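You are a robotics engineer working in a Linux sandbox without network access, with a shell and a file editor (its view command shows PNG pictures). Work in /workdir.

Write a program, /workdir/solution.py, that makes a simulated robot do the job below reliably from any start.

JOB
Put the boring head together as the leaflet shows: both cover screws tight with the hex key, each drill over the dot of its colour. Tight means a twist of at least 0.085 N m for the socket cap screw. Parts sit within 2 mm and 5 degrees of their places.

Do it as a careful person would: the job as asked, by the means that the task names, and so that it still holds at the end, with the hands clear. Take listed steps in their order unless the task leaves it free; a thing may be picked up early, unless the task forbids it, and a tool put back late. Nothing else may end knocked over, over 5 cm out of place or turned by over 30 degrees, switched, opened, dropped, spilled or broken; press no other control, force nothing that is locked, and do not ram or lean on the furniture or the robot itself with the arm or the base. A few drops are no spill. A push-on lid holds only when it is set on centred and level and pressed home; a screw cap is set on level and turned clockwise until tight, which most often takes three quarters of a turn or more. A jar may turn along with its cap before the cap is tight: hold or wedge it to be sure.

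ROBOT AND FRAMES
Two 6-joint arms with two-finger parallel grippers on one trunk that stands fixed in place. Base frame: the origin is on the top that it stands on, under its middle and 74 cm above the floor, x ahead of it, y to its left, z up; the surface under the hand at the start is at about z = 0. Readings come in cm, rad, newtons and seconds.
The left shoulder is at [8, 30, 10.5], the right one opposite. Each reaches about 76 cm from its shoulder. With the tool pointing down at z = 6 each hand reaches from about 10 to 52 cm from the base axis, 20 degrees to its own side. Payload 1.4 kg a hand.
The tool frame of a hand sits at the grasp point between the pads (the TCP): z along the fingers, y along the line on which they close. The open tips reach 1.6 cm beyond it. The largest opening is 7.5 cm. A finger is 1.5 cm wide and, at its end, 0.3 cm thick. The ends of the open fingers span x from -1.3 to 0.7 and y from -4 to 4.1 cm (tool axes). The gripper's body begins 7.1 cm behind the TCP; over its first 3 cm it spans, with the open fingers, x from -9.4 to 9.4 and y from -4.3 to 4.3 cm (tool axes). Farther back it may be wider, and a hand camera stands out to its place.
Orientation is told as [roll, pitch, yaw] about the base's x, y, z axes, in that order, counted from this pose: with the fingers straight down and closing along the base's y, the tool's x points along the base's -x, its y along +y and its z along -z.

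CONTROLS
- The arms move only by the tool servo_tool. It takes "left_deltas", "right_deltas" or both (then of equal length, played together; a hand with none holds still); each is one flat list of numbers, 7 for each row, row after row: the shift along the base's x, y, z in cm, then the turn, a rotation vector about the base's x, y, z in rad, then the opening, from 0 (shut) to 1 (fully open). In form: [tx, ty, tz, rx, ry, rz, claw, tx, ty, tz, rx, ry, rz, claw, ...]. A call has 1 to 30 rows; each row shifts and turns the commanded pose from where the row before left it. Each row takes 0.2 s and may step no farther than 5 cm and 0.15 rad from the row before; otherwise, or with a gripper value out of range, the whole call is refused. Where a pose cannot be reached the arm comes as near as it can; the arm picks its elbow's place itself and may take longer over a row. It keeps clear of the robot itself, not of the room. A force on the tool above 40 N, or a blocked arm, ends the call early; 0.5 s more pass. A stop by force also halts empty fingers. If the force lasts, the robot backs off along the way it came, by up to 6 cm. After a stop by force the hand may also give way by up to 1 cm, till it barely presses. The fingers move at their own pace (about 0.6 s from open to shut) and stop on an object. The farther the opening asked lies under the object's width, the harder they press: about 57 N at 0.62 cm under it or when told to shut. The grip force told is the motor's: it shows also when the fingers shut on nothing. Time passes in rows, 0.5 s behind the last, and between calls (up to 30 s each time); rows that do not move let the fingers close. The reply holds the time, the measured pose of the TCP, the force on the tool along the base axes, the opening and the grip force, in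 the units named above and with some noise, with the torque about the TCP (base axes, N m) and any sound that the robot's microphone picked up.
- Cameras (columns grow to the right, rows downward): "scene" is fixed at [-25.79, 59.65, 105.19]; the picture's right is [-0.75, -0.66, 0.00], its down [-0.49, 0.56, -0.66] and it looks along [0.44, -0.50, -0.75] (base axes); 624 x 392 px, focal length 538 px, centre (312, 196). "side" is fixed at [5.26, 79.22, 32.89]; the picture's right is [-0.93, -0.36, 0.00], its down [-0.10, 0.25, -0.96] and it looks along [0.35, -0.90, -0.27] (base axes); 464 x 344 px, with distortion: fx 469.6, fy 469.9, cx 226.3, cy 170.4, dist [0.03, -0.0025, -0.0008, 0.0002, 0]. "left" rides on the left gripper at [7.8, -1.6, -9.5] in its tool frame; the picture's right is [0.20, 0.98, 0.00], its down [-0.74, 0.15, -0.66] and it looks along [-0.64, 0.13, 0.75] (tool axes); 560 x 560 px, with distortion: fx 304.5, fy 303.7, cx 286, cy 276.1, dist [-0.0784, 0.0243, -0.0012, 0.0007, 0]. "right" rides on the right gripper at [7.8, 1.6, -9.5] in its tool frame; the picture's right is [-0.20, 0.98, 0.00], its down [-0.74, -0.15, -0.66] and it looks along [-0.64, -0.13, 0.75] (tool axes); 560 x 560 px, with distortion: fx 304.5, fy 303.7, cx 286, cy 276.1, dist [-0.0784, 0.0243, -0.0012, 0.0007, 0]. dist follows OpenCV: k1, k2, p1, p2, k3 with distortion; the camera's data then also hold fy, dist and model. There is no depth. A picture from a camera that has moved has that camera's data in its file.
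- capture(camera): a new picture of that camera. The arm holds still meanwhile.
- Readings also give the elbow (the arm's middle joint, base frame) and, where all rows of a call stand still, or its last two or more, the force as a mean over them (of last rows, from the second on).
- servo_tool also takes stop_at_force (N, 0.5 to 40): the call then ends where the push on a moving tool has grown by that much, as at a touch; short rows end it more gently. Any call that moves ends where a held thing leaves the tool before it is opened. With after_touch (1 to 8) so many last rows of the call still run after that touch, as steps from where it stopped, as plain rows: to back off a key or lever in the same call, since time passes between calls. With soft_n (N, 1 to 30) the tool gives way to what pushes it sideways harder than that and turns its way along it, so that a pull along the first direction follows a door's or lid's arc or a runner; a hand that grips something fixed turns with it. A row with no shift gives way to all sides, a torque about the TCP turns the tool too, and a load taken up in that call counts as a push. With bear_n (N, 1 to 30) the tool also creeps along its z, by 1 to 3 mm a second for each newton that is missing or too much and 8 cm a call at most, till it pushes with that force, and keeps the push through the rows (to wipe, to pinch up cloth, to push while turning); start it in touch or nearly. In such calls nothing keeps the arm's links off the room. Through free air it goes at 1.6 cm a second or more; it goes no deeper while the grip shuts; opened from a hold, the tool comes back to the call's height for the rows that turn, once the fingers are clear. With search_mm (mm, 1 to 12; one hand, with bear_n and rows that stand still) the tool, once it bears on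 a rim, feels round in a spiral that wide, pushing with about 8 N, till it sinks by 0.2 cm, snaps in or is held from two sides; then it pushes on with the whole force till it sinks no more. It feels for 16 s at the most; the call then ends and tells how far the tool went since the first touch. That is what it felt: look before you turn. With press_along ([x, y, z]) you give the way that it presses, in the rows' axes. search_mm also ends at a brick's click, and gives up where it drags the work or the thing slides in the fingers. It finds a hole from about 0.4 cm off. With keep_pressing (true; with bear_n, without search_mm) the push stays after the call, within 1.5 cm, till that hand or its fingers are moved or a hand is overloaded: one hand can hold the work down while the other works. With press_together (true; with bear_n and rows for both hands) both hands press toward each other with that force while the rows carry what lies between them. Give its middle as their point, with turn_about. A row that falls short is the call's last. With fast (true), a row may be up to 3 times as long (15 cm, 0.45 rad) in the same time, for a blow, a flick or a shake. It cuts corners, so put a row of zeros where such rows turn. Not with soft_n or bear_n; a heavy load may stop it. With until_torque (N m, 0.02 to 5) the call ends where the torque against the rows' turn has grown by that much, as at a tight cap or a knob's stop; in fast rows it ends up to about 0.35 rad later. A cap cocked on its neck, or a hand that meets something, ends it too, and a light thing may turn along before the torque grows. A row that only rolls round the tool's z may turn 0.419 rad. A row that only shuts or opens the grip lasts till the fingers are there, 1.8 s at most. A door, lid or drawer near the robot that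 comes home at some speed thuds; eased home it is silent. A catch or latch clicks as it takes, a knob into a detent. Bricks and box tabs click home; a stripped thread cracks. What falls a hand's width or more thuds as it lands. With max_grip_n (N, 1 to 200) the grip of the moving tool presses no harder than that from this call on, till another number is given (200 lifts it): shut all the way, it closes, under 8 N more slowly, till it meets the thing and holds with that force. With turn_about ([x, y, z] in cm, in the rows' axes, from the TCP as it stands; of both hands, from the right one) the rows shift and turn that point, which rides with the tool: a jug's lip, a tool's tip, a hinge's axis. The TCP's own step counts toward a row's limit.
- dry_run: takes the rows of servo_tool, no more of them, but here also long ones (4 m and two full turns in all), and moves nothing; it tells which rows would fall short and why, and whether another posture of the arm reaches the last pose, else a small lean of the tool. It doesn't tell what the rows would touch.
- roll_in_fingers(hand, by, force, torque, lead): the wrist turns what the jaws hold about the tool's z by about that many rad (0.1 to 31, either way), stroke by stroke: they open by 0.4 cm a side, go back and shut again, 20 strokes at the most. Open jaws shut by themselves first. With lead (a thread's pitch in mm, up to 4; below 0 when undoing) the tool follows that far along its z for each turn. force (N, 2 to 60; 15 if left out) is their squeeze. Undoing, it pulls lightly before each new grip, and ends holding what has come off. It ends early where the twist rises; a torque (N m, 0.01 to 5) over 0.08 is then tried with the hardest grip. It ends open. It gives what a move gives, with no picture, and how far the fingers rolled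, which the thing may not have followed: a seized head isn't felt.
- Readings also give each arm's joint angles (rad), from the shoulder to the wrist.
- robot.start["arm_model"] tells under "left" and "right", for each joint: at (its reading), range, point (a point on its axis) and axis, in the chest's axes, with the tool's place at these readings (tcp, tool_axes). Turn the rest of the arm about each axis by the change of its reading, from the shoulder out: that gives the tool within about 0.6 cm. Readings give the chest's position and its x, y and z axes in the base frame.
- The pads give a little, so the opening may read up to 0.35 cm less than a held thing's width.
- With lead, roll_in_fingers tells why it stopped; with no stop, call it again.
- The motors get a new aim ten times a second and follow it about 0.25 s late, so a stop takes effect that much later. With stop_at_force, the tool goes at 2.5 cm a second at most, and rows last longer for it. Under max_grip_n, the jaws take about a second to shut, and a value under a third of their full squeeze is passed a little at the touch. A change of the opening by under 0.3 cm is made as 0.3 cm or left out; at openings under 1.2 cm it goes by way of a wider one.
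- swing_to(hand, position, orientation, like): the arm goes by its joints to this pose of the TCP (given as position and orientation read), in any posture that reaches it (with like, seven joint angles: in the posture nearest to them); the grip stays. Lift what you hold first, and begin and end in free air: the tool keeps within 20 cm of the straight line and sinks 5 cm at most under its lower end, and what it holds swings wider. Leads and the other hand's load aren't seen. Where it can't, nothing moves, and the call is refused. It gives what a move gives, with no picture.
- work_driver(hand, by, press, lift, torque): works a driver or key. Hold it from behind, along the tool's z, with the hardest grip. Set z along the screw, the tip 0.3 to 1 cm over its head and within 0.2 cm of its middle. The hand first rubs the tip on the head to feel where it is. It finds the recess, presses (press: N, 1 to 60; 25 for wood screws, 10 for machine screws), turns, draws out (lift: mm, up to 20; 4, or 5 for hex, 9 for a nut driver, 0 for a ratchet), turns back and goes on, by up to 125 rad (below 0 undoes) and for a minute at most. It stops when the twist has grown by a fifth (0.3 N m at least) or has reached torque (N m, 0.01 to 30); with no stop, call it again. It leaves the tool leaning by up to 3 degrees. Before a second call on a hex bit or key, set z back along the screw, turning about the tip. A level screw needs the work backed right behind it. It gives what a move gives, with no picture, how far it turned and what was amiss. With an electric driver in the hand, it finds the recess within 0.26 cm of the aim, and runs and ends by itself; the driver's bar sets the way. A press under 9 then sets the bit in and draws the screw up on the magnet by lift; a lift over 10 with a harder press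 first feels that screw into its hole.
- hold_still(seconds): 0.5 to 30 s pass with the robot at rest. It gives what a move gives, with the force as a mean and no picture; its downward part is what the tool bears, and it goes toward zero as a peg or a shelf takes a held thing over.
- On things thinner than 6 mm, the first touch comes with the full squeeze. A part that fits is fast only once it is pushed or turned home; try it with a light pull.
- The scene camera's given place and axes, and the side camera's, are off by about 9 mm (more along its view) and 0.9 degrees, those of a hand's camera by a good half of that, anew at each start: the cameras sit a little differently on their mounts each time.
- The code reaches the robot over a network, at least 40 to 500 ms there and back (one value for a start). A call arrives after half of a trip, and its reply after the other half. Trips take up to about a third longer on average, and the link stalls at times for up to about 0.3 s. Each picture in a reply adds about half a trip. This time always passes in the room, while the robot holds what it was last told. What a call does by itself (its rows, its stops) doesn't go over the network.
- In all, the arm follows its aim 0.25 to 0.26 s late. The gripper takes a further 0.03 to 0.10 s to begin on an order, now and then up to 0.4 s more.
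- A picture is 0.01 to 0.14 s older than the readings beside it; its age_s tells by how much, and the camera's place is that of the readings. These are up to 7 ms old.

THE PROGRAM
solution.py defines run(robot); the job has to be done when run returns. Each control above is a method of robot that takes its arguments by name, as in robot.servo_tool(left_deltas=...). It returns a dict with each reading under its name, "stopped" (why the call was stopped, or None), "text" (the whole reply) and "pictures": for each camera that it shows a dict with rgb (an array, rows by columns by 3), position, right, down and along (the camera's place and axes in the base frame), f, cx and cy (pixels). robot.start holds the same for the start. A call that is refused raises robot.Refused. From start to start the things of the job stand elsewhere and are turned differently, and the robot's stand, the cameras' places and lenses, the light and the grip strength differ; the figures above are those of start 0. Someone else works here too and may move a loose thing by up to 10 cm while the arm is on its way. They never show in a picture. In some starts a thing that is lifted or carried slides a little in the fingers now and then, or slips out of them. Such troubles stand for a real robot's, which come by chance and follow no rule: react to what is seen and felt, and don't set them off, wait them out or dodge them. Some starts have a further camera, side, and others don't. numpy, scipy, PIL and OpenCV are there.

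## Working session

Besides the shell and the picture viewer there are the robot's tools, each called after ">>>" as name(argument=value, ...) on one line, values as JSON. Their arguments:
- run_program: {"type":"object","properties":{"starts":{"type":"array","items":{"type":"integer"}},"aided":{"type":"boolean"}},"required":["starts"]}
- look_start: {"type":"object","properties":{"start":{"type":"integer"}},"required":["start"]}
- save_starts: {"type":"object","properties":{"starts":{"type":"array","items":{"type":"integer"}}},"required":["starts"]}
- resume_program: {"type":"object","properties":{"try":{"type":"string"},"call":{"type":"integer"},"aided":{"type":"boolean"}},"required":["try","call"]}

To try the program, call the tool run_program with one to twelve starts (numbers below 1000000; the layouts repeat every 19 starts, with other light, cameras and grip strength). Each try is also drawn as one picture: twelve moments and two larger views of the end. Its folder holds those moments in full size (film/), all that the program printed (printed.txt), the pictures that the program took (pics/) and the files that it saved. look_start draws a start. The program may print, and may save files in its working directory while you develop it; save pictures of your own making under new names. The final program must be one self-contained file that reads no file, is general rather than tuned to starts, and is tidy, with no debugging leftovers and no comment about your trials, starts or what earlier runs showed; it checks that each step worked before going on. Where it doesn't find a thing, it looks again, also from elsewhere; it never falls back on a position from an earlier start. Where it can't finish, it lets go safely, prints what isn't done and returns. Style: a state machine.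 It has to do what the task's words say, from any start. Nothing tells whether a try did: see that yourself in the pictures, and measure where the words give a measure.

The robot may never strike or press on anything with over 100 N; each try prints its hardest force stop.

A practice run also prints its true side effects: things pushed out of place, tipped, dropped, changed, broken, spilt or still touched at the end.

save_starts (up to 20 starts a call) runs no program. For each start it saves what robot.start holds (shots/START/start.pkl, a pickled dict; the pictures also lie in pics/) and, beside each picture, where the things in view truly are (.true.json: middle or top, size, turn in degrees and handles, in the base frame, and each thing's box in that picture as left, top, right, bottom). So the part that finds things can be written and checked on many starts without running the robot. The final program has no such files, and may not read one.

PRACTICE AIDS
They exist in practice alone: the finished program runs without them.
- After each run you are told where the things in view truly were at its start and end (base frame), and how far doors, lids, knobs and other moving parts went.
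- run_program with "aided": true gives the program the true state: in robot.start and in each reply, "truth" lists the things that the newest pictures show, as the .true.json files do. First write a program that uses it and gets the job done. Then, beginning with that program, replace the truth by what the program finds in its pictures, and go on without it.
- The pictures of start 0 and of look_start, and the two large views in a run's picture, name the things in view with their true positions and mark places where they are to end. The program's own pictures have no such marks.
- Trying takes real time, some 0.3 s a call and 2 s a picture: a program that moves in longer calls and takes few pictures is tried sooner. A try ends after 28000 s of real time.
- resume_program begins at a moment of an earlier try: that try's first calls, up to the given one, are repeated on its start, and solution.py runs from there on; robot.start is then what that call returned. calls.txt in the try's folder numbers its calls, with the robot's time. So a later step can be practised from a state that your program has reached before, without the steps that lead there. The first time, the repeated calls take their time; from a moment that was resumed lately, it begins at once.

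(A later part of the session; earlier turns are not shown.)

```bash
cd /workdir; cat src/j_*.py; cat dev/e4.py
```

```text
# ---------------------------------------------------------------------------
# The job: a state machine
# ---------------------------------------------------------------------------

SURVEY_LOOKS = 20       # at most, before the work begins
LOOKS_AFTER_LOSS = 6    # for a part that has got away, while there is other work to do
MOST_LOOKS = 45         # for a part that a step needs
MOST_SETBACKS = 14      # in one step
FINAL_LOOKS = 3


class State(Enum):
    LOCATE = auto()
    CHOOSE = auto()
    SEARCH = auto()
    READ_DOTS = auto()
    NUDGE = auto()
    TAKE = auto()
    BRING = auto()
    INSERT = auto()
    RELEASE = auto()
    APPROACH = auto()
    STROKE = auto()
    PULL_TIGHT = auto()
    RECOVER = auto()
    DUMP = auto()
    INSPECT = auto()
    GIVE_UP = auto()
    FINISH = auto()
    DONE = auto()


@dataclass(frozen=True)
class Step:
    kind: Kind
    place: Place
    drives: bool = False

    def __str__(self):
        where = f"at y = {self.place.offset[1, 3]:.1f} cm in the head"
        if self.kind is KEY:
            return f"tighten the screw {where}" if self.drives else "put the key back into its block"
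        return f"put the {self.kind.name} into its place {where}"


class Job:
    def __init__(self, robot):
        self.robot, self.bench, self.key_home = robot, None, None
        self.step = self.part = self.carry = self.push = self.driver = None
        self.hand, self.when_held = None, State.BRING
        self.looks = 0          # since the last part was taken
        self.setbacks = 0       # in this step
        self.fumbles = 0        # with the part that is held
        self.inspections = 0    # since the last part was taken
        self.given_up = False

    def run(self):
        state = State.LOCATE
        while state is not State.DONE:
            try:
                state = getattr(self, state.name.lower())()
            except (Trouble, self.robot.Refused) as trouble:
                print(f"Setback: {trouble}.")
                self.setbacks += 1
                state = State.RECOVER

    @property
    def whim(self):
        return 0.3 * max(self.setbacks - 1, 0)

    def open_steps(self):
        """What is still to be done, in the leaflet's order."""
        bench, seats = self.bench, self.bench.housing.seats
        steps = [Step(kind, seat) for kind in (SPINDLE, COVER, SCREW) for seat in seats[kind] if not bench.seated(seat)]
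        steps += [Step(KEY, seat, drives=True) for seat in seats[SCREW] if not (bench.seated(seat) and bench.seated(seat).tight)]
        steps += [Step(RED_DRILL if redness > 0 else BLACK_DRILL, seat) for seat, redness in zip(seats[RED_DRILL], bench.redness)
                  if not bench.seated(seat)]
        steps += [Step(PIN, seat) for seat in seats[PIN] if not bench.seated(seat)]
        gaps = [difference(key.pose, KEY.aligned(self.key_home.pose, key.pose)) for key in bench.loose(KEY) if self.key_home]
        if self.key_home and not any(norm(gap[:3]) < 0.5 and norm(gap[3:]) < 0.3 for gap in gaps):
            steps.append(Step(KEY, self.key_home))
        return steps

    def planner(self, part, without=(), keep_clear=None):
        stopovers = [place for place in self.bench.stopovers(part) if keep_clear is None or norm(place.pose[:2, 3] - keep_clear[:2]) > 7]
        return Planner(self.bench.room([part, *without]), self.bench.hands, part, stopovers, self.whim)

    def plan(self, part, step, without=()):
        planner = self.planner(part, without)
        return planner.to(driving_station(step.place) if step.drives else planner.station(step.place))

    def begin(self, part, chain, drives=False):
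        self.part, self.carry, self.hand = part, chain[0], chain[0].hand
        self.when_held = State.APPROACH if drives and len(chain) == 1 else State.BRING
        return self.when_held if self.hand.held else State.TAKE

    def locate(self):
        """Finds the kit in the pictures of the fixed cameras; if need be again, with the hands out of the way."""
        pictures, cameras = self.robot.start["pictures"], [name for name in ("scene", "side") if name in self.robot.start["pictures"]]
        for _ in range(4):
            for name in cameras:
                kit = locate_kit(pictures[name])
                if kit is not None:
                    self.bench = Bench(self.robot, kit)
                    self.hand = self.bench.hands[0]
                    self.hand.open_to(FULL_OPENING)
                    return State.CHOOSE
            self.robot.servo_tool(left_deltas=[-2, 3, 1, 0, 0, 0, 1] * 2, right_deltas=[-2, -3, 1, 0, 0, 0, 1] * 2)
            pictures = {name: self.robot.capture(camera=name)["pictures"][name] for name in cameras}
        print("Not done: nothing of the job, as the kit was not found.")
        return State.DONE

    def choose(self):
        """Decides what to do next from what is known of the bench."""
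        bench = self.bench
        is_lacking = any(bench.lacks(kind) for kind in KINDS)
        if not bench.surveyed:
            if self.looks < SURVEY_LOOKS and (is_lacking or not all(hand.is_calibrated for hand in bench.hands)):
                return State.SEARCH
            bench.surveyed = True
        steps = [step for step in self.open_steps() if not self.given_up or step.place is self.key_home]
        if not steps:
            return State.DUMP if bench.holder else State.INSPECT if self.inspections < FINAL_LOOKS else State.FINISH
        if steps[0] != self.step:
            self.step, self.setbacks = steps[0], 0
        if bench.holder:
            return self.choose_for_held(bench.holder.held, steps)
        if self.step.kind in (RED_DRILL, BLACK_DRILL) and bench.unread_dots.any():
            return State.READ_DOTS if self.looks < MOST_LOOKS else State.GIVE_UP
        if not bench.loose(self.step.kind):
            return State.SEARCH if self.looks < MOST_LOOKS else State.GIVE_UP
        if is_lacking and self.looks < LOOKS_AFTER_LOSS and bench.unseen.sum() > 10:
            return State.SEARCH
        return self.choose_part()

    def choose_for_held(self, part, steps):
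        """A held part goes on to its place if its turn has come and it sits well in the fingers, and else aside."""
        step = next((step for step in steps if step.kind is part.kind and (step == self.step or step.place is self.key_home)), None)
        if step and self.fumbles < 2:
            chain = self.plan(part, step)
            if cost_of(chain) < math.inf:
                return self.begin(part, chain, step.drives)
        chain = self.planner(part).aside()
        return self.begin(part, chain) if self.fumbles < 4 and cost_of(chain) < math.inf else State.DUMP

    def choose_part(self):
        """Picks the part for the step, or one that is in the way."""
        bench, step = self.bench, self.step
        for other in bench.in_the_way(step.kind, step.place):
            chain = self.plan(other, step) if other.kind is step.kind else self.planner(other, keep_clear=other.middle).aside()
            return self.begin(other, chain, step.drives and other.kind is KEY) if cost_of(chain) < math.inf else self.choose_push([other])
        parts, plans = sorted(bench.loose(step.kind), key=lambda part: norm(part.middle - step.place.pose[:3, 3])), []
        for part in parts:
            plans.append((part, self.plan(part, step)))
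            if cost_of(plans[-1][1]) < CARRY_COST + 2:
                break
        part, chain = min(plans, key=lambda plan: cost_of(plan[1]))
        if cost_of(chain) < math.inf:
            return self.begin(part, chain, step.drives)
        for part in parts:
            near = [other for other in bench.parts if other is not part and not other.seat and norm(other.middle - part.middle) < 12]
            if near and cost_of(self.plan(part, step, near)) < math.inf:
                for other in sorted(near, key=lambda other: norm(other.middle - part.middle)):
                    chain = self.planner(other, keep_clear=part.middle).aside()
                    if cost_of(chain) < math.inf:
                        return self.begin(other, chain)
        return self.choose_push(parts)

    def choose_push(self, parts):
        """Parts that can't be gripped are looked at again from close by, and then pushed to where they can."""
        bench = self.bench
        print(f"Setback: there is no way to grip the {parts[0].kind.name}.")
        self.setbacks += 1
        if self.setbacks >= MOST_SETBACKS:
            return State.GIVE_UP
        for self.part in parts * (self.setbacks >= 2):
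            self.push = plan_push(bench.room([self.part]), bench.hands, self.part, self.whim)
            if self.push.cost < math.inf and self.part.seen_from < 30:
                return State.NUDGE
        for part in parts:
            part.seen_from = math.inf
        middles = np.array([part.middle for part in parts])
        return self.look_out(bench.hands, lambda picture: picture.shows(picture.project(middles), FAR / 2) @ norm(middles - picture.eye) ** -2)

    def look_out(self, hands, worth):
        self.looks += 1
        self.hand, joints = self.bench.best_lookout(hands, worth)
        self.hand.open_to(FULL_OPENING)
        self.bench.travel(self.hand, joints)
        self.bench.take_stock(self.bench.look(self.hand))
        return State.CHOOSE

    def search(self):
        bench = self.bench
        if bench.unseen.sum() < 5:
            bench.suspect_everywhere()
        hands = [hand for hand in bench.hands if not hand.is_calibrated]
        return self.look_out(hands if hands and self.looks > 8 else bench.hands, bench.worth_for_search)

    def read_dots(self):
        return self.look_out(self.bench.hands, self.bench.worth_for_dots)

    def inspect(self):
        self.inspections += 1
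        return self.look_out(self.bench.hands, self.bench.worth_for_check)

    def nudge(self):
        self.hand, self.looks = self.push.hand, 0
        nudge(self.bench, self.part, self.push)
        return State.CHOOSE

    def take(self):
        self.looks = self.fumbles = self.inspections = 0
        if self.part.kind is KEY and self.key_home is None:
            is_upright = tilt_of(self.part.pose) < 0.3
            self.key_home = KEY.sockets[0].moved_to(KEY.sockets[0].pose @ rz(is_upright * yaw_of(self.part.pose)))
        take_up(self.bench, self.part, self.carry)
        if self.when_held is State.BRING:
            planner = self.planner(self.hand.held)
            self.carry = planner.carry(planner.start, planner.station(self.carry.put))
        return self.when_held if self.carry.cost < math.inf else State.CHOOSE

    def bring(self):
        bring_over(self.bench, self.hand, self.carry.put)
        return State.INSERT

    def insert(self):
        if self.carry.put.depth:
            Insertion(self.bench, self.hand, self.carry.put).run()
        else:
            set_down(self.hand, self.carry.put)
        return State.RELEASE

    def release(self):
        """Whether the part sits where it should is seen in the picture taken here: a step stays open until it does."""
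        let_go(self.bench, self.hand)
        self.setbacks += 0.5
        return State.CHOOSE if self.setbacks < MOST_SETBACKS else State.GIVE_UP

    def approach(self):
        self.driver = Driver(self.bench, self.hand, self.bench.seated(self.step.place))
        self.driver.approach()
        return State.STROKE

    def stroke(self):
        if self.driver.misses > 15 or self.driver.strokes > 30:
            raise Trouble("the key does not drive the screw home")
        if self.driver.make_stroke():
            return State.PULL_TIGHT
        self.driver.go_back()
        return State.STROKE

    def pull_tight(self):
        is_tight = self.driver.pull_tight()
        self.driver.ease_off()
        if not is_tight:
            self.driver.go_back()
            return State.STROKE
        self.driver.check_seated()
        self.fumbles = 0
        return State.CHOOSE

    def recover(self):
        """Gets the hand clear, finds out whether it still holds its part, and looks at what is there now."""
        bench, hand = self.bench, self.hand
        if self.setbacks >= MOST_SETBACKS:
            return State.GIVE_UP
        if hand.has_lost_hold:
            bench.suspect((hand.pose @ hand.held.pose)[:3, 3])
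            hand.held, self.looks = None, 0
            hand.rise(3)
        self.fumbles += 1
        for _ in range(3):
            if clearance(bench.room(), hand, hand.joints[None], hand.balls())[0] < BERTH / 2:
                hand.rise(2.5)
        if hand.held:
            hand.open_to(0)
            bench.take_stock(bench.look(hand), hand.held.kind.shape.placed(hand.pose @ hand.held.pose))
        else:
            hand.open_to(max(hand.width, 3.5))
            bench.take_stock(bench.look(hand))
        return State.CHOOSE

    def dump(self):
        lay_down(self.bench, self.bench.holder)
        self.looks = 0
        return State.CHOOSE

    def give_up(self):
        """Leaves the assembly as it is; what remains is to put down what is held and to return the key."""
        if self.given_up:
            return State.FINISH
        self.given_up, self.setbacks, self.looks = True, 0, 0
        return State.RECOVER

    def finish(self):
        for hand in self.bench.hands:
            try:
                if hand.held:
                    lay_down(self.bench, hand)
                self.bench.park(hand)
            except (Trouble, self.robot.Refused) as trouble:
                print(f"Not done: clear the {hand.name} hand, as {trouble}.")
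        steps = self.open_steps()
        print("\n".join(f"Not done: {step}." for step in steps) or "The boring head is put together.")
        return State.DONE


def run(robot):
    Job(robot).run()
from harness import *
from plan0 import desc, truth_parts
def rd(h):
    r=h.reply; return f"F{np.array(r[h.name+'_wrist_force'])} T{np.array(r[h.name+'_torque'])} w{h.width:.2f}"
def held(h): return ph(h.pose@h.held.pose)
def org(b):
    k=SHOULDERS['left']@inv(b.hands[0].calibration.shoulder); return (32.5 if k[0,3]<35 else 37.5, 5*round(k[1,3]/5))
def truths(b):
    t=Dev.truth
    if not t: return []
    if isinstance(t,dict): t=t.get('things',t)
    return truth_parts([x for x in t if 'centre' in x and 'yaw' in x and 'tilt' in x],org(b))
def err(b,kind,T):
    m=apply(T,kind.middle); c=[p for p in truths(b) if p.kind is kind]
    if not c: return '(no truth)'
    p=min(c,key=lambda p:norm(p.middle-m))
    return f'(err {m-p.middle} true t{math.degrees(tilt_of(p.pose)):.0f})' if norm(p.middle-m)<2 else '(FALSE?)'
def pm(p): return f"{p.kind.name}{p.middle.round(1)}t{math.degrees(tilt_of(p.pose)):.0f}"+('*' if p.seat else '')
def hook(obj,name):
    def deco(f):
        o=getattr(obj,name); setattr(obj,name,lambda *a,**k: f(o,*a,**k))
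    return deco
@hook(core,'find_held')
def _(o,b,h,p):
    old=h.held.pose; ok=o(b,h,p); f,g=Dev.all[-2:]; k=shift(z=h.grip.height)
    dbg('  held',ok,f'firm s{f.support:.2f} n{f.count} slid s{g.support:.2f}',dd(h.held.pose@k,old@k),held(h),err(b,h.held.kind,h.pose@h.held.pose)); return ok
@hook(Hand,'move_to')
def _(o,h,T,**k):
    o(h,T,**k)
    if k.get('touching') and h.held: dbg('    touch',(T@h.held.pose)[:3,3],held(h),rd(h))
@hook(Driver,'turn')
def _(o,d,*a,**k):
    s=o(d,*a,**k); dbg('    turned',bool(s),held(d.hand),f'top {d.top:.2f} c{d.centre} spin {d.spin:.2f}',rd(d.hand)) if k or a[1]<d.top else 0
    return s
@hook(Bench,'take_stock')
def _(o,b,p,*a):
    old={q:q.seat for q in b.parts}; o(b,p,*a)
    s=''.join(f' +{pm(q)}{err(b,q.kind,q.pose)}' for q in b.parts if q not in old)+''.join(f' -{pm(q)}' for q in old if q not in b.parts)
    s+=''.join(f' ={pm(q)}{err(b,q.kind,q.pose)}' for q in old if q in b.parts and old[q] is not q.seat)
    if s or not p.trusted: dbg('  stock',s if p.trusted else 'untrusted')
@hook(Job,'begin')
def _(o,j,part,chain,drives=False):
    dbg('PLAN',j.step,'|',pm(part) if not j.bench.holder else 'held '+part.kind.name,desc(chain)); return o(j,part,chain,drives)
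def watch(name):
    @hook(Job,name)
    def _(o,j):
        if name=='choose': os.makedirs(Dev.out+'/s',exist_ok=True); save(j,f'{Dev.out}/s/{Dev.n}.pkl')
        elif name not in ('stroke','bring','insert'): dbg(name.upper())
        try: return o(j)
        except Trouble as t: dbg('TROUBLE',name,t); raise
for _s in State:
    if _s is not State.DONE: watch(_s.name.lower())
def quick():
    @hook(Job,'stroke')
    def _(o,j):
        j.driver.screw.tight=True; j.hand.rise(1.5); return State.CHOOSE
def go(j,state=State.CHOOSE):
    j.locate=lambda: state; j.run()
def pack(parts): return [(p.kind.name,p.pose,None if p.seat is None else p.seat.housing.seats[p.kind].index(p.seat),p.tight) for p in parts]
@hook(Bench,'look')
def _(o,b,h,**k):
    p=o(b,h,**k)
    with open(Dev.out+'/looks.pkl','ab') as f:
        pickle.dump(dict(n=Dev.n,npic=Dev.npic,hand=h.name,pose=p.pose,trusted=p.trusted,tint=p.tint,mount=h.calibration.mount,width=h.width,org=org(b),
            held=h.held and (h.held.kind.name,h.pose@h.held.pose),parts=pack(b.parts),truth=pack(truths(b)),fixtures=b.surroundings,housing=b.housing.pose),f)
    return p
@hook(Bench,'move_housing')
def _(o,b,T):
    t=[p for p in truths(b) if p.kind is COVER and abs(p.pose[0,3])<2]
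    dbg('  housing',T[:2,3],f'{math.degrees(yaw_of(T)):.2f}',t and f'cover {t[0].pose[:2,3]}'); o(b,T)
@hook(core,'range_by_touch')
def _(o,b,h,z):
    old=h.pose@h.held.pose; o(b,h,z); dbg('  ranged',(h.pose@h.held.pose-old)[:3,3])
@hook(Job,'nudge')
def _(o,j):
    dbg('  push',pm(j.part),j.push.hand.name,ph(j.push.start),j.push.way,j.push.cost); return o(j)
def chaos(robot,p=0.25,kinds=KINDS,most=4):
    "lets go of held parts on their way, to practise what follows a fall"
    rnd=np.random.default_rng(int(robot.start['pictures']['scene']['rgb'].sum())); n=[0]
    @hook(Bench,'follow')
    def _(o,b,h,path):
        if h.held and h.held.kind in kinds and len(path)>4 and n[0]<most and rnd.random()<(p if h.held.kind is not COVER else 2*p):
            n[0]+=1; h.drive(path[1:rnd.integers(3,len(path))]); dbg('CHAOS',h.held.kind.name,held(h))
            h.open_to(h.width+2); h.open_to(0); raise Trouble('chaos: still held')
        o(b,h,path)
```

```bash
cd /workdir/dev; cat harness.py core.py lg.py ins.py stock.py rep.py ov.py ed.py; ls ../runs | tail -15; du -sh ../runs; df -h /workdir | tail -1
```

```text
import core, traceback
from core import *
class Dev:
    truth=None; limit=2400; org=None; all=[]; n=0; npic=0; pic=None; fits=[]; out='.'; t=0; draw=True; verbose=True; file=sys.stdout
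class Recorder:
    def __init__(s,robot):
        s._r=robot; s.start=robot.start; s.Refused=robot.Refused; s._f=open('calls.pkl','wb'); s._dump('start',{},robot.start)
    def _dump(s,name,kw,r):
        r=dict(r); r['pictures']={k:{**v,'rgb':cv2.imencode('.png',v['rgb'])[1]} for k,v in (r.get('pictures') or {}).items()}
        pickle.dump((name,kw,r),s._f); s._f.flush()
    def __getattr__(s,name):
        def call(**kw):
            r=getattr(s._r,name)(**kw); s._dump(name,kw,r); after(name,kw,r); return r
        return call
def after(name,kw,r):
    Dev.n+=1; Dev.t=r.get('time_s',Dev.t)
    if Dev.t>Dev.limit: raise End('time limit')
    if name=='capture': Dev.truth=r.get('truth')
    ex=[l for l in r.get('text','').split('\n') if ('reach' in l or 'short' in l or 'would meet' in l or 'sound' in l)]
    if ex or r.get('stopped'): dbg(f'  !! {name}',r.get('stopped'),[e[:200] for e in ex])
def dbg(*a):
    if Dev.verbose: print(f'#{Dev.n} p{Dev.npic} {Dev.t:.0f}s',*a,flush=True,file=Dev.file)
def records(run):
    f=open(glob.glob(f'/workdir/runs/{run}*/calls.pkl')[0],'rb')
    while True:
        try: name,kw,r=pickle.load(f)
        except EOFError: return
        for v in r['pictures'].values(): v['rgb']=cv2.imdecode(v['rgb'],1)
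        yield name,kw,r
class End(BaseException): pass
class Replayer:
    class Refused(Exception): pass
    def __init__(s,run,skip=0):
        s._g=records(run); s.start=next(s._g)[2]
        for _ in range(skip): next(s._g)
    def __getattr__(s,name):
        def call(**kw):
            try: n,k,r=next(s._g)
            except StopIteration: raise End('log ends')
            if n!=name: raise End(f'diverged at {Dev.n}: {n} recorded, {name} called')
            after(name,kw,r); return r
        return call
def flush():
    if Dev.pic is not None and Dev.draw:
        os.makedirs(Dev.out+'/ov',exist_ok=True); cv2.imwrite(f'{Dev.out}/ov/{Dev.npic:03d}.jpg',overlay(Dev.pic,Dev.fits,2,(20,20,600,430)),[cv2.IMWRITE_JPEG_QUALITY,88])
    Dev.pic=None; Dev.fits=[]
_fe=core.fit_edges
_em=EdgeMatches.__init__
def em(s,*a): _em(s,*a); Dev.em=s
EdgeMatches.__init__=em
def fe(shape,*a,**k):
    f=_fe(shape,*a,**k); f.matches=[Dev.em] if f.count else []
    if Dev.draw and shape is not BOARD and shape is not HOUSING: mark(f); Dev.fits.append(f)
    f.shape=shape; Dev.last=f; Dev.all=Dev.all[-5:]+[f]; return f
core.fit_edges=fit_edges=fe
_cap=Hand.capture
def cap(self):
    flush(); Dev.npic+=1; Dev.pic=_cap(self); return Dev.pic
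Hand.capture=cap
_learn=Calibration.learn
def learn(self,q,ways,camera,cov):
    T=self.tool(q,ways); Dev.innov=dd(camera@inv(self.mount),T)+f' s{Dev.last.support:.2f} n{Dev.last.count}'; _learn(self,q,ways,camera,cov)
Calibration.learn=learn
_look=Bench.look
def look(self,hand,*a,**k):
    Dev.innov=None; p=_look(self,hand,*a,**k)
    if Dev.verbose>1 or Dev.innov is None: dbg('look',hand.name,Dev.innov or f'no kit fit s{Dev.last.support:.2f} n{Dev.last.count}')
    return p
Bench.look=look
def _ids():
    d={}
    for k in KINDS:
        d[k.name]=k
        for n in ('seats','sockets','grips'):
            for i,o in enumerate(getattr(k,n)): d[f'{k.name}.{n}.{i}']=o
    return d
def save(obj,name):
    ids={id(o):k for k,o in _ids().items()}
    class P(pickle.Pickler):
        def persistent_id(s,o):
            if isinstance(o,(Recorder,Replayer)): return 'robot'
            if id(o) in ids: return ids[id(o)]
            if isinstance(o,Fit): return 'none'
        def reducer_override(s,o):
            if isinstance(o,Picture): return (object.__new__,(Picture,),{k:(v.astype(np.float16) if k=='sight' else v) for k,v in o.__dict__.items() if k not in ('rgb','likelihood')})
            return NotImplemented
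    import gzip
    with gzip.open(name,'wb',1) as f: P(f).dump((obj,Dev.n,Dev.npic))
def load(name,robot):
    import gzip
    ids=_ids()
    class U(pickle.Unpickler):
        def persistent_load(s,i): return robot if i=='robot' else None if i=='none' else ids[i]
    obj,Dev.n,Dev.npic=U(gzip.open(glob.glob(name)[0],'rb')).load(); return obj
def launch(robot,main):
    t=time.time(); Dev.file=open('log.txt','w'); dbg(time.strftime('%X'))
    try: main(Recorder(robot))
    except End as e: print(e)
    except Exception: traceback.print_exc(file=sys.stdout)
    flush(); import resource; print(f'real {time.time()-t:.0f}s cpu {time.process_time():.0f}s calls {Dev.n} pics {Dev.npic} mem {resource.getrusage(0).ru_maxrss//1024}')
def replay(run,main,skip=0):
    Dev.out='/workdir/v'
    try: main(Replayer(run,skip))
    except End as e: print(e)
    flush()
def resume(name,robot):
    b=load('/workdir/runs/'+name,robot); bench=b.bench
    if 'left_position' in robot.start:
        for h in bench.hands:
            old=h.joints; h.note(robot.start)
            if abs(h.joints-old).max()>0.003: h.aim=h.joints
    return b
import glob,pickle,sys,os,time
for _f in sorted(glob.glob('/workdir/src/[a-y]_*.py')):
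    exec(compile(open(_f).read(),_f,'exec'),globals())
np.set_printoptions(precision=2,suppress=True,linewidth=170)
cv2.setNumThreads(1)
from mont import mont
ORIG={0:(37.5,-5),3:(32.5,5),18:(32.5,5),4:(32.5,-10),5:(37.5,0),7:(32.5,-5),9:(37.5,10),10:(32.5,10),13:(32.5,10),15:(32.5,10),16:(37.5,-5)}
def overlay(pic,fits,scale=1,crop=None):
    im=cv2.resize((255*(pic.rgb[:,:,::-1]/255)**0.75).astype(np.uint8),None,fx=scale,fy=scale,interpolation=cv2.INTER_CUBIC)
    for fit in fits:
        if not hasattr(fit,'marks'): mark(fit)
        for p,px,s in fit.marks:
            if p!=id(pic): continue
            for q,w in zip(px,s):
                c=tuple(np.rint((q+0.5)*scale-0.5).astype(int)); cv2.circle(im,c,0 if scale<3 else 1,(0,255,0) if w>0.4 else (0,0,255),-1)
    if crop is not None: x0,y0,x1,y1=[int(max(0,c)*scale) for c in crop]; im=im[y0:y1,x0:x1]
    return im
def mark(fit): fit.marks=[(id(m.picture),m.picture.project(apply(fit.pose,m.points)),m.found(fit.pose)) for m in fit.matches]
def ph(T):
    "place, tilt, heading"
    return f"[{T[0,3]:.2f} {T[1,3]:.2f} {T[2,3]:.2f}] t{math.degrees(angle(T[:3,2],UP)):.1f} h{math.degrees(math.atan2(T[1,2],T[0,2])):.0f}"
def dd(A,B):
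    d=difference(A,B); return f"{d[:3]} {np.degrees(d[3:]).round(1)}"
import sys,glob,re
f=glob.glob(f'/workdir/runs/{sys.argv[1]}*/log.txt')[0]; lo=int(sys.argv[2]) if len(sys.argv)>2 else 0; hi=int(sys.argv[3]) if len(sys.argv)>3 else 1e9
lvl=int(sys.argv[4]) if len(sys.argv)>4 else 0; W=int(sys.argv[5]) if len(sys.argv)>5 else 170
skip=[r'touch \[|  held|turned|ranged|SEARCH$|TAKE$|RELEASE$|RECOVER$|stock  =[^+]*$|housing',r'touch \[|SEARCH$|TAKE$','xxxx'][lvl]
for l in open(f):
    n=int(l[1:l.index(' ')])
    if lo<=n<=hi and not re.search(skip,l):
        l=l.rstrip().replace(' into its place at y =','').replace(' cm in the head','').replace('put the ','').replace('; the commanded pose is now the measured one','')
        if lvl==0: l=re.sub(r'\(err[^)]*\)','',l)
        print(re.sub(' +',' ',l)[:W])
import sys,glob,re
for f in sorted(glob.glob(f'/workdir/runs/{sys.argv[1]}*/log.txt')):
    out=[];kind=None;n=0
    for l in open(f):
        m=re.search(r'PLAN .*\| (held )?(red drill|black drill|index pin|spindle|cover|screw|key)',l)
        if m: kind=m[2].split()[-1][:3]; n=0
        if ' touch ' in l: n+=1
        if 'RELEASE' in l or 'TROUBLE insert' in l: out.append(f'{kind}{n}'+('!' if 'TROUBLE' in l else '')); n=0
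    print(f.split('/')[-2][-2:],' '.join(out))
from e4 import *
Dev.draw=False; Dev.verbose=0
KN={k.name:k for k in KINDS}
def unpack(l,H): return [Part(KN[n],T,seat=None if i is None else H.seats[KN[n]][i],tight=t) for n,T,i,t in l]
def looks(run,only=None):
    f=open((glob.glob(f'/workdir/runs/{run}*/looks.pkl')+glob.glob(f'/workdir/v/{run}*/looks.pkl'))[0],'rb'); L={}
    while True:
        try: d=pickle.load(f); L[d['n']]=d
        except EOFError: break
    first=min(L)
    for i,(name,kw,r) in enumerate(records(run)):
        if i>max(L): return
        if i in L and name=='capture' and (only is None or L[i]['npic'] in only):
            d=L[i]; p=Picture(r['pictures'][d['hand']],d['tint']); p.pose=d['mount']; hide_behind_gripper(p,d['width']); p.pose=d['pose']; p.trusted=d['trusted']
            H=Housing(); H.pose=d.get('housing',np.eye(4)); d['H']=H; d['around']=d['fixtures']; d['parts']=unpack(d['parts'],H); d['truth']=unpack(d['truth'],H); d['fixtures']=BOARD.solids+H.solids+d['fixtures']
            if d['held']: d['fixtures']=d['fixtures']+KN[d['held'][0]].shape.placed(d['held'][1])
            yield p,d
if __name__=='__main__':
  rows=[]; rnd=np.random.default_rng(0)
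  for run in sys.argv[2:]:
    for p,d in looks(run):
        if d['held'] or not p.trusted: continue
        for q in d['parts']:
            if q.kind is COVER and q.seat: continue
            real=any(t.kind is q.kind and norm(t.middle-q.middle)<1.0 for t in d['truth']) or q.kind is KEY
            oth=d['fixtures']+[s for o in d['parts'] if o is not q for s in o.solids]
            dist=norm(q.middle-p.eye)
            if dist>45: continue
            f=fit_resting(q.kind,q.pose,0.4,d['H'],p,oth,(4,2,1))
            if f.count>=10: rows.append((q.kind.name,'seat' if q.seat else 'real' if real else 'false',f.count,f.support,dist,run,d['npic']))
            if not q.seat and real and f.count>=10:
                a=rnd.uniform(0,6.28); f=fit_resting(q.kind,shift(4*math.cos(a),4*math.sin(a))@q.pose,0.4,d['H'],p,oth,(4,2,1))
                if f.count>=10: rows.append((q.kind.name,'null',f.count,f.support,dist,run,d['npic']))
  pickle.dump(rows,open(sys.argv[1],'wb'))
from e4 import *
run,last=sys.argv[1],int(sys.argv[2])
quick(); Dev.draw=False; Dev.verbose=int(sys.argv[3]) if len(sys.argv)>3 else 0
Dev.out='/workdir/v/'+run; os.makedirs(Dev.out,exist_ok=True)
if os.path.exists(Dev.out+'/looks.pkl'): os.remove(Dev.out+'/looks.pkl')
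@hook(Job,'choose')
def _(o,j):
    if Dev.n>last: raise End('enough')
    return o(j)
try: Job(Replayer(run)).run()
except End as e: print(run,e,Dev.n)
import sys,glob,cv2
from mont import mont
run=sys.argv[1]; d='/workdir/v' if run=='v' else glob.glob(f'/workdir/runs/{run}*')[0]
idx=[int(a) for a in sys.argv[2].split(',')]; cols=int(sys.argv[3]); sc=float(sys.argv[4])
ims=[cv2.imread(f'{d}/ov/{i:03d}.jpg') for i in idx]
if len(sys.argv)>5: x0,y0,x1,y1=map(int,sys.argv[5].split(',')); ims=[i[y0:y1,x0:x1] for i in ims]
mont(ims,cols,'/workdir/v/a.png',sc,idx)
def sub(f,a,b,n=1):
    import glob
    f=glob.glob(f'/workdir/src/{f}_*.py')[0] if len(f)==1 else f
    s=open(f).read(); assert s.count(a)>=1,(f,a); assert n==0 or s.count(a)==n,(f,a,s.count(a)); open(f,'w').write(s.replace(a,b))
def between(f,a,b,new):
    "replaces from the start of a up to the start of b"
    import glob
    f=glob.glob(f'/workdir/src/{f}_*.py')[0] if len(f)==1 else f
    s=open(f).read(); assert s.count(a)==1,(f,a,s.count(a)); i=s.index(a); j=s.index(b,i+len(a)) if b else len(s); open(f,'w').write(s[:i]+new+s[j:])
029_start45
029_start46
029_start47
029_start48
029_start49
029_start50
030_start51
030_start52
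030_start53
030_start54
030_start55
030_start56
030_start57
030_start58
030_start59
5.0G	../runs
/dev/vda        252G  6.5G   75G   8% /
```

```bash
cd /workdir/dev; python ins.py 030; grep -n "TROUBLE\|!!" ../runs/030_start59/log.txt | cut -c1-220 | grep -v "torque" | head -20; echo; grep -n "TROUBLE" ../runs/030_start58/log.txt | cut -c1-220
```

```text
51 spi4 spi6 spi16 spi4 spi1 spi10 spi1 spi23 cov43! cov41! cov1 cov26 scr1 scr4
52 spi15 spi10 spi9 spi16 spi4 spi9 cov17 scr4 scr1 scr4 key4 key4 dri5 dri5 dri5 dri13 dri5 dri5 pin6 key8
53 spi4 spi4 spi4 spi16 spi4 spi4 cov42! cov42! cov1 cov13 scr1 scr10 scr1 scr4 key4 key10 dri5 dri6 dri8 dri8 dri7 dri5 key7
54 spi4 spi4 spi16 spi10 spi7 spi4 cov8 scr1 scr4 dri1 scr1 scr3 key4 key10 dri5 dri5 dri5 dri8 dri5 dri8 pin11 key42
55 spi13 spi4 spi6 spi10 spi10 spi4 cov31 scr1 scr4 scr1 scr4 key3 key4 dri11 dri6 dri5 dri5 dri5 dri5 pin5 key6
56 spi4 spi4 spi4 spi13 spi4 spi1 spi4 cov19 scr1 scr5 scr1 scr4 key6
57 spi4 spi10 spi10 spi4 spi7 spi6 cov42 scr4 scr1 scr3 key4
58 spi7 spi4 spi6 spi4 spi7 spi1 spi15 cov32 scr4 scr1 scr4 key4 key7 dri12 dri6 dri6 dri5 dri5 dri5 pin12 key15
59 spi4 spi4 spi4 spi7 spi4 spi1 spi4 cov7 scr3 scr1 scr3 key4 key7 dri5 dri5 dri9 dri8 dri8 dri8 pin4 key4 key6
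36:#70 p18 101s TROUBLE take the spindle is not as it was
92:#184 p47 258s TROUBLE take the spindle is not as it should be in the left hand
94:#185 p47 259s   !! servo_tool stopped in row 1 (left hand): the held thing left the tool; the commanded pose is now the measured one []
95:#185 p47 259s TROUBLE recover the spindle slipped out of the left hand
144:#287 p73 393s TROUBLE take the screw is not as it was
307:#660 p139 884s   !! servo_tool stopped in row 4 (left hand): the force on the tool passed its limit at 42 N (the readings are from after the stop); the commanded pose is now the measured one []
308:#660 p139 884s TROUBLE stroke the left hand was stopped
492:#1038 p207 1373s   !! servo_tool stopped in row 6 (right hand): the held thing left the tool; the commanded pose is now the measured one []
493:#1038 p207 1373s TROUBLE bring the red drill slipped out of the right hand

73:#140 p35 218s TROUBLE take the spindle is not as it was
389:#800 p155 1260s TROUBLE stroke the key does not drive the screw home
```

```bash
cd /workdir/dev; python lg.py 030_start59 630 680 2 200; echo; python lg.py 030_start58 640 810 1 170 | cut -c1-150 | head -70
```

```text
#630 p135 847s held True firm s0.59 n115 slid s0.59 [ 0.01 -0. -0.01] [0.3 0. 0. ] [-0.72 11.53 4.10] t1.4 h-26 (err [-0.02 0.68 -1.2 ] true t0)
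#634 p135 851s touch [-0.06 11. 2.8 ] [-0.69 11.28 3.48] t0.6 h-19 F[ 0.3 1. 19.2] T[0.23 0.16 0.03] w1.24
#635 p135 854s turned False [-0.12 10.71 3.52] t1.7 h93 top 3.60 c[-0.02 11.21] spin 1.96 F[ 2.9 -0.6 15.1] T[ 0.1 -0.01 0.12] w1.24
#638 p136 857s held True firm s0.62 n110 slid s0.56 [ 0.02 -0. -0.01] [-0.3 0.3 -0.1] [0.24 11.02 4.10] t0.6 h79 (err [-0.05 0.66 -1.2 ] true t0)
#642 p136 862s touch [ 0.12 11.33 2.8 ] [0.34 11.13 3.52] t1.2 h139 F[ 2.8 -0.9 14.9] T[ 0.13 0.09 -0.07] w1.24
#643 p136 865s turned False [0.58 10.76 3.52] t2.7 h132 top 3.60 c[-0.02 11.21] spin 1.96 F[-2.4 0.9 13. ] T[ 0.02 -0.04 0.09] w1.24
#646 p137 868s held True firm s0.61 n124 slid s0.63 [ 0. 0. -0.01] [0.4 0.1 0.1] [-0.21 11.00 4.17] t0.6 h78 (err [-0. 0.64 -1.23] true t0)
#650 p137 872s touch [-0.2 11.27 2.8 ] [-0.34 11.06 3.54] t0.8 h97 F[ 1.2 -0.1 18.4] T[0.13 0.13 0.03] w1.24
#651 p137 876s turned False [0.00 10.83 3.52] t2.5 h127 top 3.60 c[-0.02 11.21] spin 1.96 F[-1. -0.2 16.6] T[0.01 0. 0.12] w1.24
#654 p138 879s held True firm s0.58 n120 slid s0.60 [ 0.01 0. -0.01] [ 0.1 0.1 -0.1] [-0.70 11.44 4.04] t1.7 h-30 (err [ 0.02 0.68 -1.16] true t0)
#660 p139 884s !! servo_tool stopped in row 4 (left hand): the force on the tool passed its limit at 42 N (the readings are from after the stop) []
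#660 p139 884s TROUBLE stroke the left hand was stopped
#660 p139 884s RECOVER
#664 p140 887s PLAN tighten the screw at y = 11.2 | held key l g8.2 lean-4 c0.0 @[-0.02 11.21 4.00] t0.0 h0
#664 p140 887s APPROACH
#667 p141 889s held True firm s0.64 n153 slid s0.61 [ 0.14 -0.02 -0.14] [-1.8 3.6 -1.1] [-0.68 10.85 8.08] t4.3 h32 (err [ 0.11 0.33 -1.13] true t0)
#673 p142 895s touch [ 0.28 11.21 5.27] [0.40 11.24 5.43] t0.3 h-142 F[ 0.4 -1.6 1.2] T[-0.03 0. 0.06] w1.24
#674 p143 895s look left no kit fit s0.82 n37
#674 p143 895s held True firm s0.60 n149 slid s0.71 [ 0. -0.01 -0.01] [-0.5 0.1 0.3] [0.33 11.25 5.44] t0.4 h-51 (err [ 0.16 0.42 -1.16] true t0)
#674 p143 895s ranged [-0.07 0.01 0.01]
#676 p144 896s held True firm s0.62 n151 slid s0.70 [ 0.01 -0.01 -0.01] [0.1 0.3 0.1] [0.11 11.20 5.90] t0.1 h-6 (err [ 0.12 0.29 -1.1 ] true t0)
#679 p144 899s touch [-0.02 11.21 4.64] [-0.05 11.18 4.86] t0.1 h141 F[-0.6 1.1 3.3] T[ 0. 0.01 -0.06] w1.24
#680 p144 903s turned False [-0.09 11.16 4.67] t0.1 h110 top 5.44 c[-0.02 11.21] spin 1.57 F[-4.4 1.9 -2.3] T[ 0.01 -0.04 0.05] w1.24

#644 p131 1028s look left no kit fit s0.83 n64
#644 p131 1028s held True firm s0.72 n121 slid s0.76 [-0. 0. -0.01] [0.2 0.2 0.1] [0.62 11.23 5.41] t0.4 h121 (err [ 0.1 0.35 -0.59] true t0)
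#644 p131 1028s ranged [ 0. -0.04 0.01]
#646 p132 1030s held True firm s0.73 n134 slid s0.76 [-0. -0. -0.01] [-0.1 -0. -0.1] [0.51 11.40 6.06] t0.4 h178 (err [ 0.08 0.4 -0.54] true t0)
#651 p132 1039s turned False [0.38 11.23 5.32] t0.7 h122 top 5.41 c[ 0.36 11.16] spin 1.57 F[ 2. -1.3 15.2] T[ 0.09 -0.06 0.05] w1.22
#654 p133 1043s held True firm s0.72 n125 slid s0.75 [ 0. -0. -0.] [-0. -0.1 0.1] [0.28 10.96 5.81] t0.6 h-6 (err [ 0.13 0.35 -0.59] true t0)
#659 p133 1051s turned False [0.47 11.20 5.29] t0.5 h98 top 5.41 c[ 0.36 11.16] spin 1.57 F[-4.3 2.1 11.8] T[ 0.07 -0.11 0.11] w1.22
#662 p134 1055s held True firm s0.74 n117 slid s0.76 [ 0. 0. -0.] [0.1 0.1 0.1] [0.37 10.80 5.77] t0.6 h70 (err [ 0.09 0.35 -0.53] true t0)
#666 p134 1063s turned False [0.40 11.22 5.31] t0.6 h155 top 5.41 c[ 0.36 11.16] spin 1.57 F[ 1.7 0.3 14.4] T[ 0.09 -0.06 0.05] w1.22
#669 p135 1067s held True firm s0.72 n122 slid s0.75 [ 0. -0.01 0. ] [-0.1 -0.2 0. ] [0.23 10.97 5.94] t0.3 h26 (err [ 0.15 0.38 -0.56] true t0)
#676 p137 1074s look left no kit fit s0.83 n65
#676 p137 1074s held True firm s0.74 n121 slid s0.76 [-0. 0. -0.01] [0.1 0.3 0. ] [0.63 11.15 5.35] t0.5 h135 (err [ 0.1 0.28 -0.65] true t0)
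#676 p137 1074s ranged [-0.01 -0.04 0.01]
#680 p137 1082s turned False [0.46 11.30 5.29] t0.9 h167 top 5.35 c[ 0.36 11.16] spin 1.57 F[ 1.5 -0.1 17.4] T[ 0.12 -0.07 0.06] w1.22
#683 p138 1086s held True firm s0.74 n118 slid s0.76 [ 0.01 -0. -0.01] [ 0. 0.1 -0.1] [0.33 10.97 5.57] t0.2 h-22 (err [ 0.05 0.37 -0.53] true t0)
#688 p138 1095s turned False [0.31 11.23 5.28] t0.5 h134 top 5.35 c[ 0.36 11.16] spin 1.57 F[-3. 2. 11.6] T[0.07 0. 0.05] w1.22
#691 p139 1098s held True firm s0.72 n126 slid s0.75 [ 0. -0. -0.01] [-0.1 -0.2 -0.1] [0.36 10.97 6.02] t0.3 h-93 (err [ 0.06 0.34 -0.48] true t0)
#696 p139 1107s turned False [0.52 11.13 5.27] t0.9 h129 top 5.35 c[ 0.36 11.16] spin 1.57 F[ 1. 0.2 14.1] T[ 0.09 -0.08 0.04] w1.22
#699 p140 1111s held True firm s0.73 n125 slid s0.77 [ 0.01 -0. -0.01] [-0. 0. -0.1] [0.46 10.90 5.83] t0.2 h85 (err [ 0.06 0.32 -0.47] true t0)
#704 p140 1120s turned False [0.55 11.23 5.25] t1.0 h143 top 5.35 c[ 0.36 11.16] spin 1.57 F[-4.2 2. 11.4] T[ 0.07 -0.13 0.03] w1.22
#707 p141 1123s held True firm s0.75 n126 slid s0.77 [ 0. 0.01 -0.01] [0. 0. 0.] [0.27 10.94 6.08] t0.2 h-6 (err [ 0.08 0.34 -0.52] true t0)
#714 p143 1131s look left no kit fit s0.84 n63
#714 p143 1131s held True firm s0.75 n121 slid s0.76 [ 0.01 -0. -0.01] [ 0.1 0.1 -0. ] [0.60 11.11 5.23] t0.3 h130 (err [ 0.08 0.23 -0.67] true t0)
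#714 p143 1131s ranged [-0. -0.03 0.01]
#720 p143 1141s turned False [0.27 11.03 5.24] t0.8 h165 top 5.23 c[ 0.36 11.16] spin 1.57 F[-2.7 1.1 14.1] T[ 0.11 -0.1 0.08] w1.22
#723 p144 1145s held True firm s0.76 n120 slid s0.76 [-0. 0.01 -0.01] [-0. -0.1 0. ] [0.37 10.95 5.64] t0.4 h-8 (err [ 0.1 0.35 -0.46] true t0)
#726 p144 1151s turned False [0.55 11.27 5.20] t0.9 h139 top 5.23 c[ 0.36 11.16] spin 1.57 F[-2.8 2. 17. ] T[ 0.1 -0.16 0.09] w1.22
#729 p145 1154s held True firm s0.75 n118 slid s0.75 [ 0.01 0. -0.01] [ 0. 0.2 -0.1] [0.23 11.11 5.76] t0.4 h22 (err [ 0.06 0.32 -0.44] true t0)
#734 p145 1163s turned False [0.39 11.27 5.21] t1.3 h145 top 5.23 c[ 0.36 11.16] spin 1.57 F[ 2.6 -0.2 17.3] T[ 0.12 -0.06 0.04] w1.22
#737 p146 1167s held True firm s0.75 n116 slid s0.76 [ 0. 0.01 -0.01] [-0.1 -0.1 -0.1] [0.25 10.95 5.72] t0.2 h44 (err [ 0.06 0.36 -0.48] true t0)
#742 p146 1176s turned False [0.38 10.96 5.20] t1.1 h135 top 5.23 c[ 0.36 11.16] spin 1.57 F[-1.9 2.4 14.2] T[ 0.13 -0.08 0.07] w1.22
#745 p147 1180s held True firm s0.76 n120 slid s0.75 [ 0. 0.01 -0.01] [ 0. 0.1 -0.3] [0.30 10.97 5.68] t0.4 h63 (err [ 0.02 0.3 -0.52] true t0)
#752 p149 1188s look left no kit fit s0.83 n65
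#752 p149 1188s held True firm s0.74 n118 slid s0.76 [ 0.01 0.01 -0. ] [ 0.1 0.2 -0.2] [0.56 11.17 5.19] t0.1 h85 (err [ 0.06 0.38 -0.71] true t0)
#752 p149 1188s ranged [-0. -0.04 0. ]
#758 p149 1197s turned False [0.61 11.31 5.21] t1.0 h145 top 5.19 c[ 0.36 11.16] spin 1.57 F[-3.4 2. 14.8] T[ 0.05 -0.12 0.05] w1.22
#761 p150 1201s held True firm s0.76 n130 slid s0.75 [-0. 0.01 -0.01] [-0.1 -0.1 -0.2] [0.14 10.99 5.62] t0.4 h-34 (err [ 0.06 0.37 -0.48] true t0)
#766 p150 1210s turned False [0.35 11.02 5.21] t1.0 h135 top 5.19 c[ 0.36 11.16] spin 1.57 F[ 2.1 -0.4 15.1] T[ 0.13 -0.06 0.03] w1.22
#769 p151 1214s held True firm s0.75 n129 slid s0.77 [ 0. -0. -0.01] [-0.1 -0.1 -0.1] [0.35 10.95 5.83] t0.3 h131 (err [ 0.04 0.37 -0.47] true t0)
#774 p151 1222s turned False [0.52 11.19 5.14] t1.0 h119 top 5.19 c[ 0.36 11.16] spin 1.57 F[-1.6 2.4 17.7] T[ 0.09 -0.04 0.06] w1.22
#777 p152 1226s held True firm s0.74 n122 slid s0.75 [ 0.01 -0. -0.01] [ 0.1 0.2 -0.1] [0.33 11.00 5.69] t0.3 h26 (err [ 0.05 0.31 -0.41] true t0)
#782 p152 1235s turned False [0.39 11.37 5.16] t1.0 h138 top 5.19 c[ 0.36 11.16] spin 1.57 F[-1.4 1.6 14.6] T[ 0.14 -0.04 0.04] w1.22
#785 p153 1239s held True firm s0.74 n122 slid s0.76 [ 0.01 -0.01 -0.01] [ 0. 0.2 -0. ] [0.41 10.97 5.75] t0.4 h54 (err [ 0.03 0.29 -0.45] true t0)
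#792 p155 1246s look left no kit fit s0.83 n64
#792 p155 1246s held True firm s0.74 n131 slid s0.75 [ 0.01 -0.01 -0.01] [-0.1 0.2 -0. ] [0.60 11.09 5.14] t0.7 h115 (err [ 0.08 0.34 -0.66] true t0)
#792 p155 1246s ranged [-0.02 -0.04 0.01]
#798 p155 1256s turned False [0.43 11.24 5.18] t1.0 h160 top 5.14 c[ 0.36 11.16] spin 1.57 F[ 1.8 -0.8 18.6] T[ 0.18 -0.12 0.08] w1.22
#800 p155 1260s TROUBLE stroke the key does not drive the screw home
#800 p155 1260s RECOVER
#803 p156 1262s PLAN tighten the screw at y = 11.2 | held key l g8.2 lean-7 c0.0 @[0.36 11.16 4.00] t0.0 h0
#803 p156 1262s APPROACH
#805 p157 1264s held True firm s0.77 n138 slid s0.77 [-0. 0.01 -0.02] [-0.2 -0.6 -0. ] [0.24 11.12 7.67] t0.8 h-52 (err [ 0.07 0.28 -0.43] true t0)
```

```bash
cd /workdir/dev; python lg.py 030_start59 505 630 1 150 | cut -c1-150 | head -60
```

```text
#510 p116 714s look left no kit fit s0.77 n115
#510 p116 714s held True firm s0.58 n125 slid s0.58 [ 0.02 0.05 -0.01] [0.4 0.2 0.9] [0.24 11.22 5.24] t0.3 h-175 (err [-0.08 0.92 -1.36] true t0)
#510 p116 714s ranged [ 0. -0.05 0.01]
#512 p117 715s held True firm s0.58 n114 slid s0.58 [ 0.01 -0. -0.01] [0.1 0.2 0.3] [0.12 11.21 5.56] t0.2 h138 (err [-0.09 0.82 -1.34] true t0)
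#517 p117 721s turned False [-0.01 11.41 4.63] t0.5 h-114 top 5.24 c[-0.02 11.21] spin 1.96 F[-2.4 0.6 -0.8] T[ 0.05 -0.04 0.07] w1.24
#520 p118 724s held True firm s0.61 n123 slid s0.60 [-0.01 -0. -0.02] [0.1 0.2 0.3] [-0.04 11.12 5.92] t0.2 h105 (err [-0.05 0.83 -1.28] true t0)
#525 p118 731s turned False [0.02 11.26 4.48] t0.2 h62 top 5.24 c[-0.02 11.21] spin 1.96 F[-5.8 2.6 -3.1] T[ 0.06 -0.04 0.05] w1.24
#528 p119 734s held True firm s0.61 n121 slid s0.60 [ 0.01 -0.01 -0. ] [-0.1 -0.3 0. ] [-0.11 11.09 5.73] t0.5 h-35 (err [ 0.02 0.87 -1.27] true t0)
#533 p119 741s turned False [-0.00 11.28 4.55] t0.1 h-106 top 5.24 c[-0.02 11.21] spin 1.96 F[-6.1 3.2 -2.9] T[ 0.05 -0.02 0.05] w1.24
#536 p120 744s held True firm s0.63 n119 slid s0.61 [ 0. 0. -0.01] [-0. -0.2 0.1] [-0.12 10.97 5.89] t0.0 h99 (err [-0.02 0.88 -1.31] true t0)
#543 p122 748s look left no kit fit s0.78 n116
#543 p122 748s held True firm s0.59 n105 slid s0.60 [ 0.02 -0.01 0. ] [-0.2 0.1 -0.1] [0.22 11.16 4.50] t0.3 h30 (err [-0.06 0.87 -1.3 ] true t0)
#543 p122 748s ranged [-0.03 -0.03 -0. ]
#549 p122 756s turned False [-0.02 11.39 3.83] t0.4 h82 top 4.50 c[-0.02 11.21] spin 1.96 F[ 4.3 -1.6 1.8] T[0.02 0.1 0.06] w1.24
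#552 p123 759s held True firm s0.59 n114 slid s0.60 [ 0.01 -0.01 -0.01] [0.1 0.1 0.1] [0.11 11.25 5.12] t0.1 h123 (err [-0.09 0.85 -1.28] true t0)
#557 p123 765s turned False [-0.03 11.18 3.82] t0.4 h148 top 4.50 c[-0.02 11.21] spin 1.96 F[-5.4 2.7 -1.5] T[0.03 0.01 0.08] w1.24
#560 p124 768s held True firm s0.61 n115 slid s0.61 [-0. -0. -0.01] [ 0.1 -0.3 0.1] [-0.11 11.00 5.07] t0.1 h81 (err [-0. 0.81 -1.23] true t0)
#565 p124 774s turned False [0.05 11.29 3.73] t0.4 h60 top 4.50 c[-0.02 11.21] spin 1.96 F[-0.5 -0.3 0.4] T[0.04 0.02 0.08] w1.24
#568 p125 777s held True firm s0.60 n119 slid s0.56 [-0. 0. -0.01] [-0.1 -0.1 0.1] [-0.03 10.99 4.99] t0.2 h-2 (err [-0.02 0.79 -1.21] true t0)
#573 p125 784s turned False [-0.09 11.50 3.86] t0.4 h65 top 4.50 c[-0.02 11.21] spin 1.96 F[-5.9 2.5 -2.8] T[ 0. -0.04 0.04] w1.24
#576 p126 787s held True firm s0.58 n106 slid s0.59 [ 0.01 -0.01 -0. ] [-0.1 0.2 -0. ] [0.07 11.08 5.09] t0.2 h23 (err [-0.02 0.78 -1.31] true t0)
#583 p128 792s look left no kit fit s0.71 n115
#583 p128 792s held True firm s0.54 n99 slid s0.59 [ 0.01 -0. -0. ] [-0.1 0.3 -0. ] [0.34 11.16 3.80] t0.2 h46 (err [-0.05 0.77 -1.3 ] true t0)
#583 p128 792s ranged [-0.01 -0.05 0. ]
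#589 p128 800s turned False [0.31 10.55 3.54] t1.9 h127 top 3.80 c[-0.02 11.21] spin 1.96 F[-3.9 1.4 6.1] T[ 0.04 -0.07 0.05] w1.24
#592 p129 803s held True firm s0.57 n103 slid s0.59 [ 0.01 -0.01 -0. ] [ 0.2 0.1 -0. ] [-0.07 11.23 4.41] t0.2 h-97 (err [ 0.03 0.82 -1.29] true t0)
#597 p129 810s turned False [0.44 10.83 3.52] t2.0 h125 top 3.80 c[-0.02 11.21] spin 1.96 F[-0.5 0.7 11.3] T[ 0.03 -0.05 0.09] w1.24
#600 p130 813s held True firm s0.57 n102 slid s0.57 [ 0.01 -0. -0.01] [ 0.1 0.1 -0. ] [-0.17 11.17 4.30] t0.3 h4 (err [-0.05 0.77 -1.2 ] true t0)
#603 p130 818s turned False [0.11 10.76 3.54] t1.5 h133 top 3.80 c[-0.02 11.21] spin 1.96 F[ 4. -0.6 12.5] T[0. 0.04 0.04] w1.24
#606 p131 821s held True firm s0.58 n102 slid s0.59 [ 0.01 0. -0.01] [ 0. 0.2 -0. ] [-0.18 11.14 4.33] t0.5 h27 (err [-0.04 0.76 -1.27] true t0)
#611 p131 828s turned False [0.41 10.75 3.55] t2.0 h117 top 3.80 c[-0.02 11.21] spin 1.96 F[-3. 1.1 8.1] T[ 0.06 -0.02 0.09] w1.24
#614 p132 831s held True firm s0.59 n98 slid s0.56 [ 0.02 -0.01 -0. ] [-0.2 0.2 -0.1] [-0.01 11.09 4.28] t0.5 h13 (err [ 0.03 0.7 -1.22] true t0)
#621 p134 836s look left no kit fit s0.73 n113
#621 p134 836s held True firm s0.59 n101 slid s0.58 [ 0.01 -0. -0.01] [-0. 0.3 0.1] [0.32 11.12 3.60] t0.5 h101 (err [-0.08 0.66 -1.3 ] true t0)
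#621 p134 836s ranged [-0.01 -0.06 0.01]
#627 p134 844s turned False [0.46 10.86 3.53] t3.0 h151 top 3.60 c[-0.02 11.21] spin 1.96 F[ 2.4 -1. 16. ] T[ 0.05 -0.07 0.08] w1.24
#630 p135 847s held True firm s0.59 n115 slid s0.59 [ 0.01 -0. -0.01] [0.3 0. 0. ] [-0.72 11.53 4.10] t1.4 h-26 (err [-0.02 0.68 -1.2 ] true t0)
```

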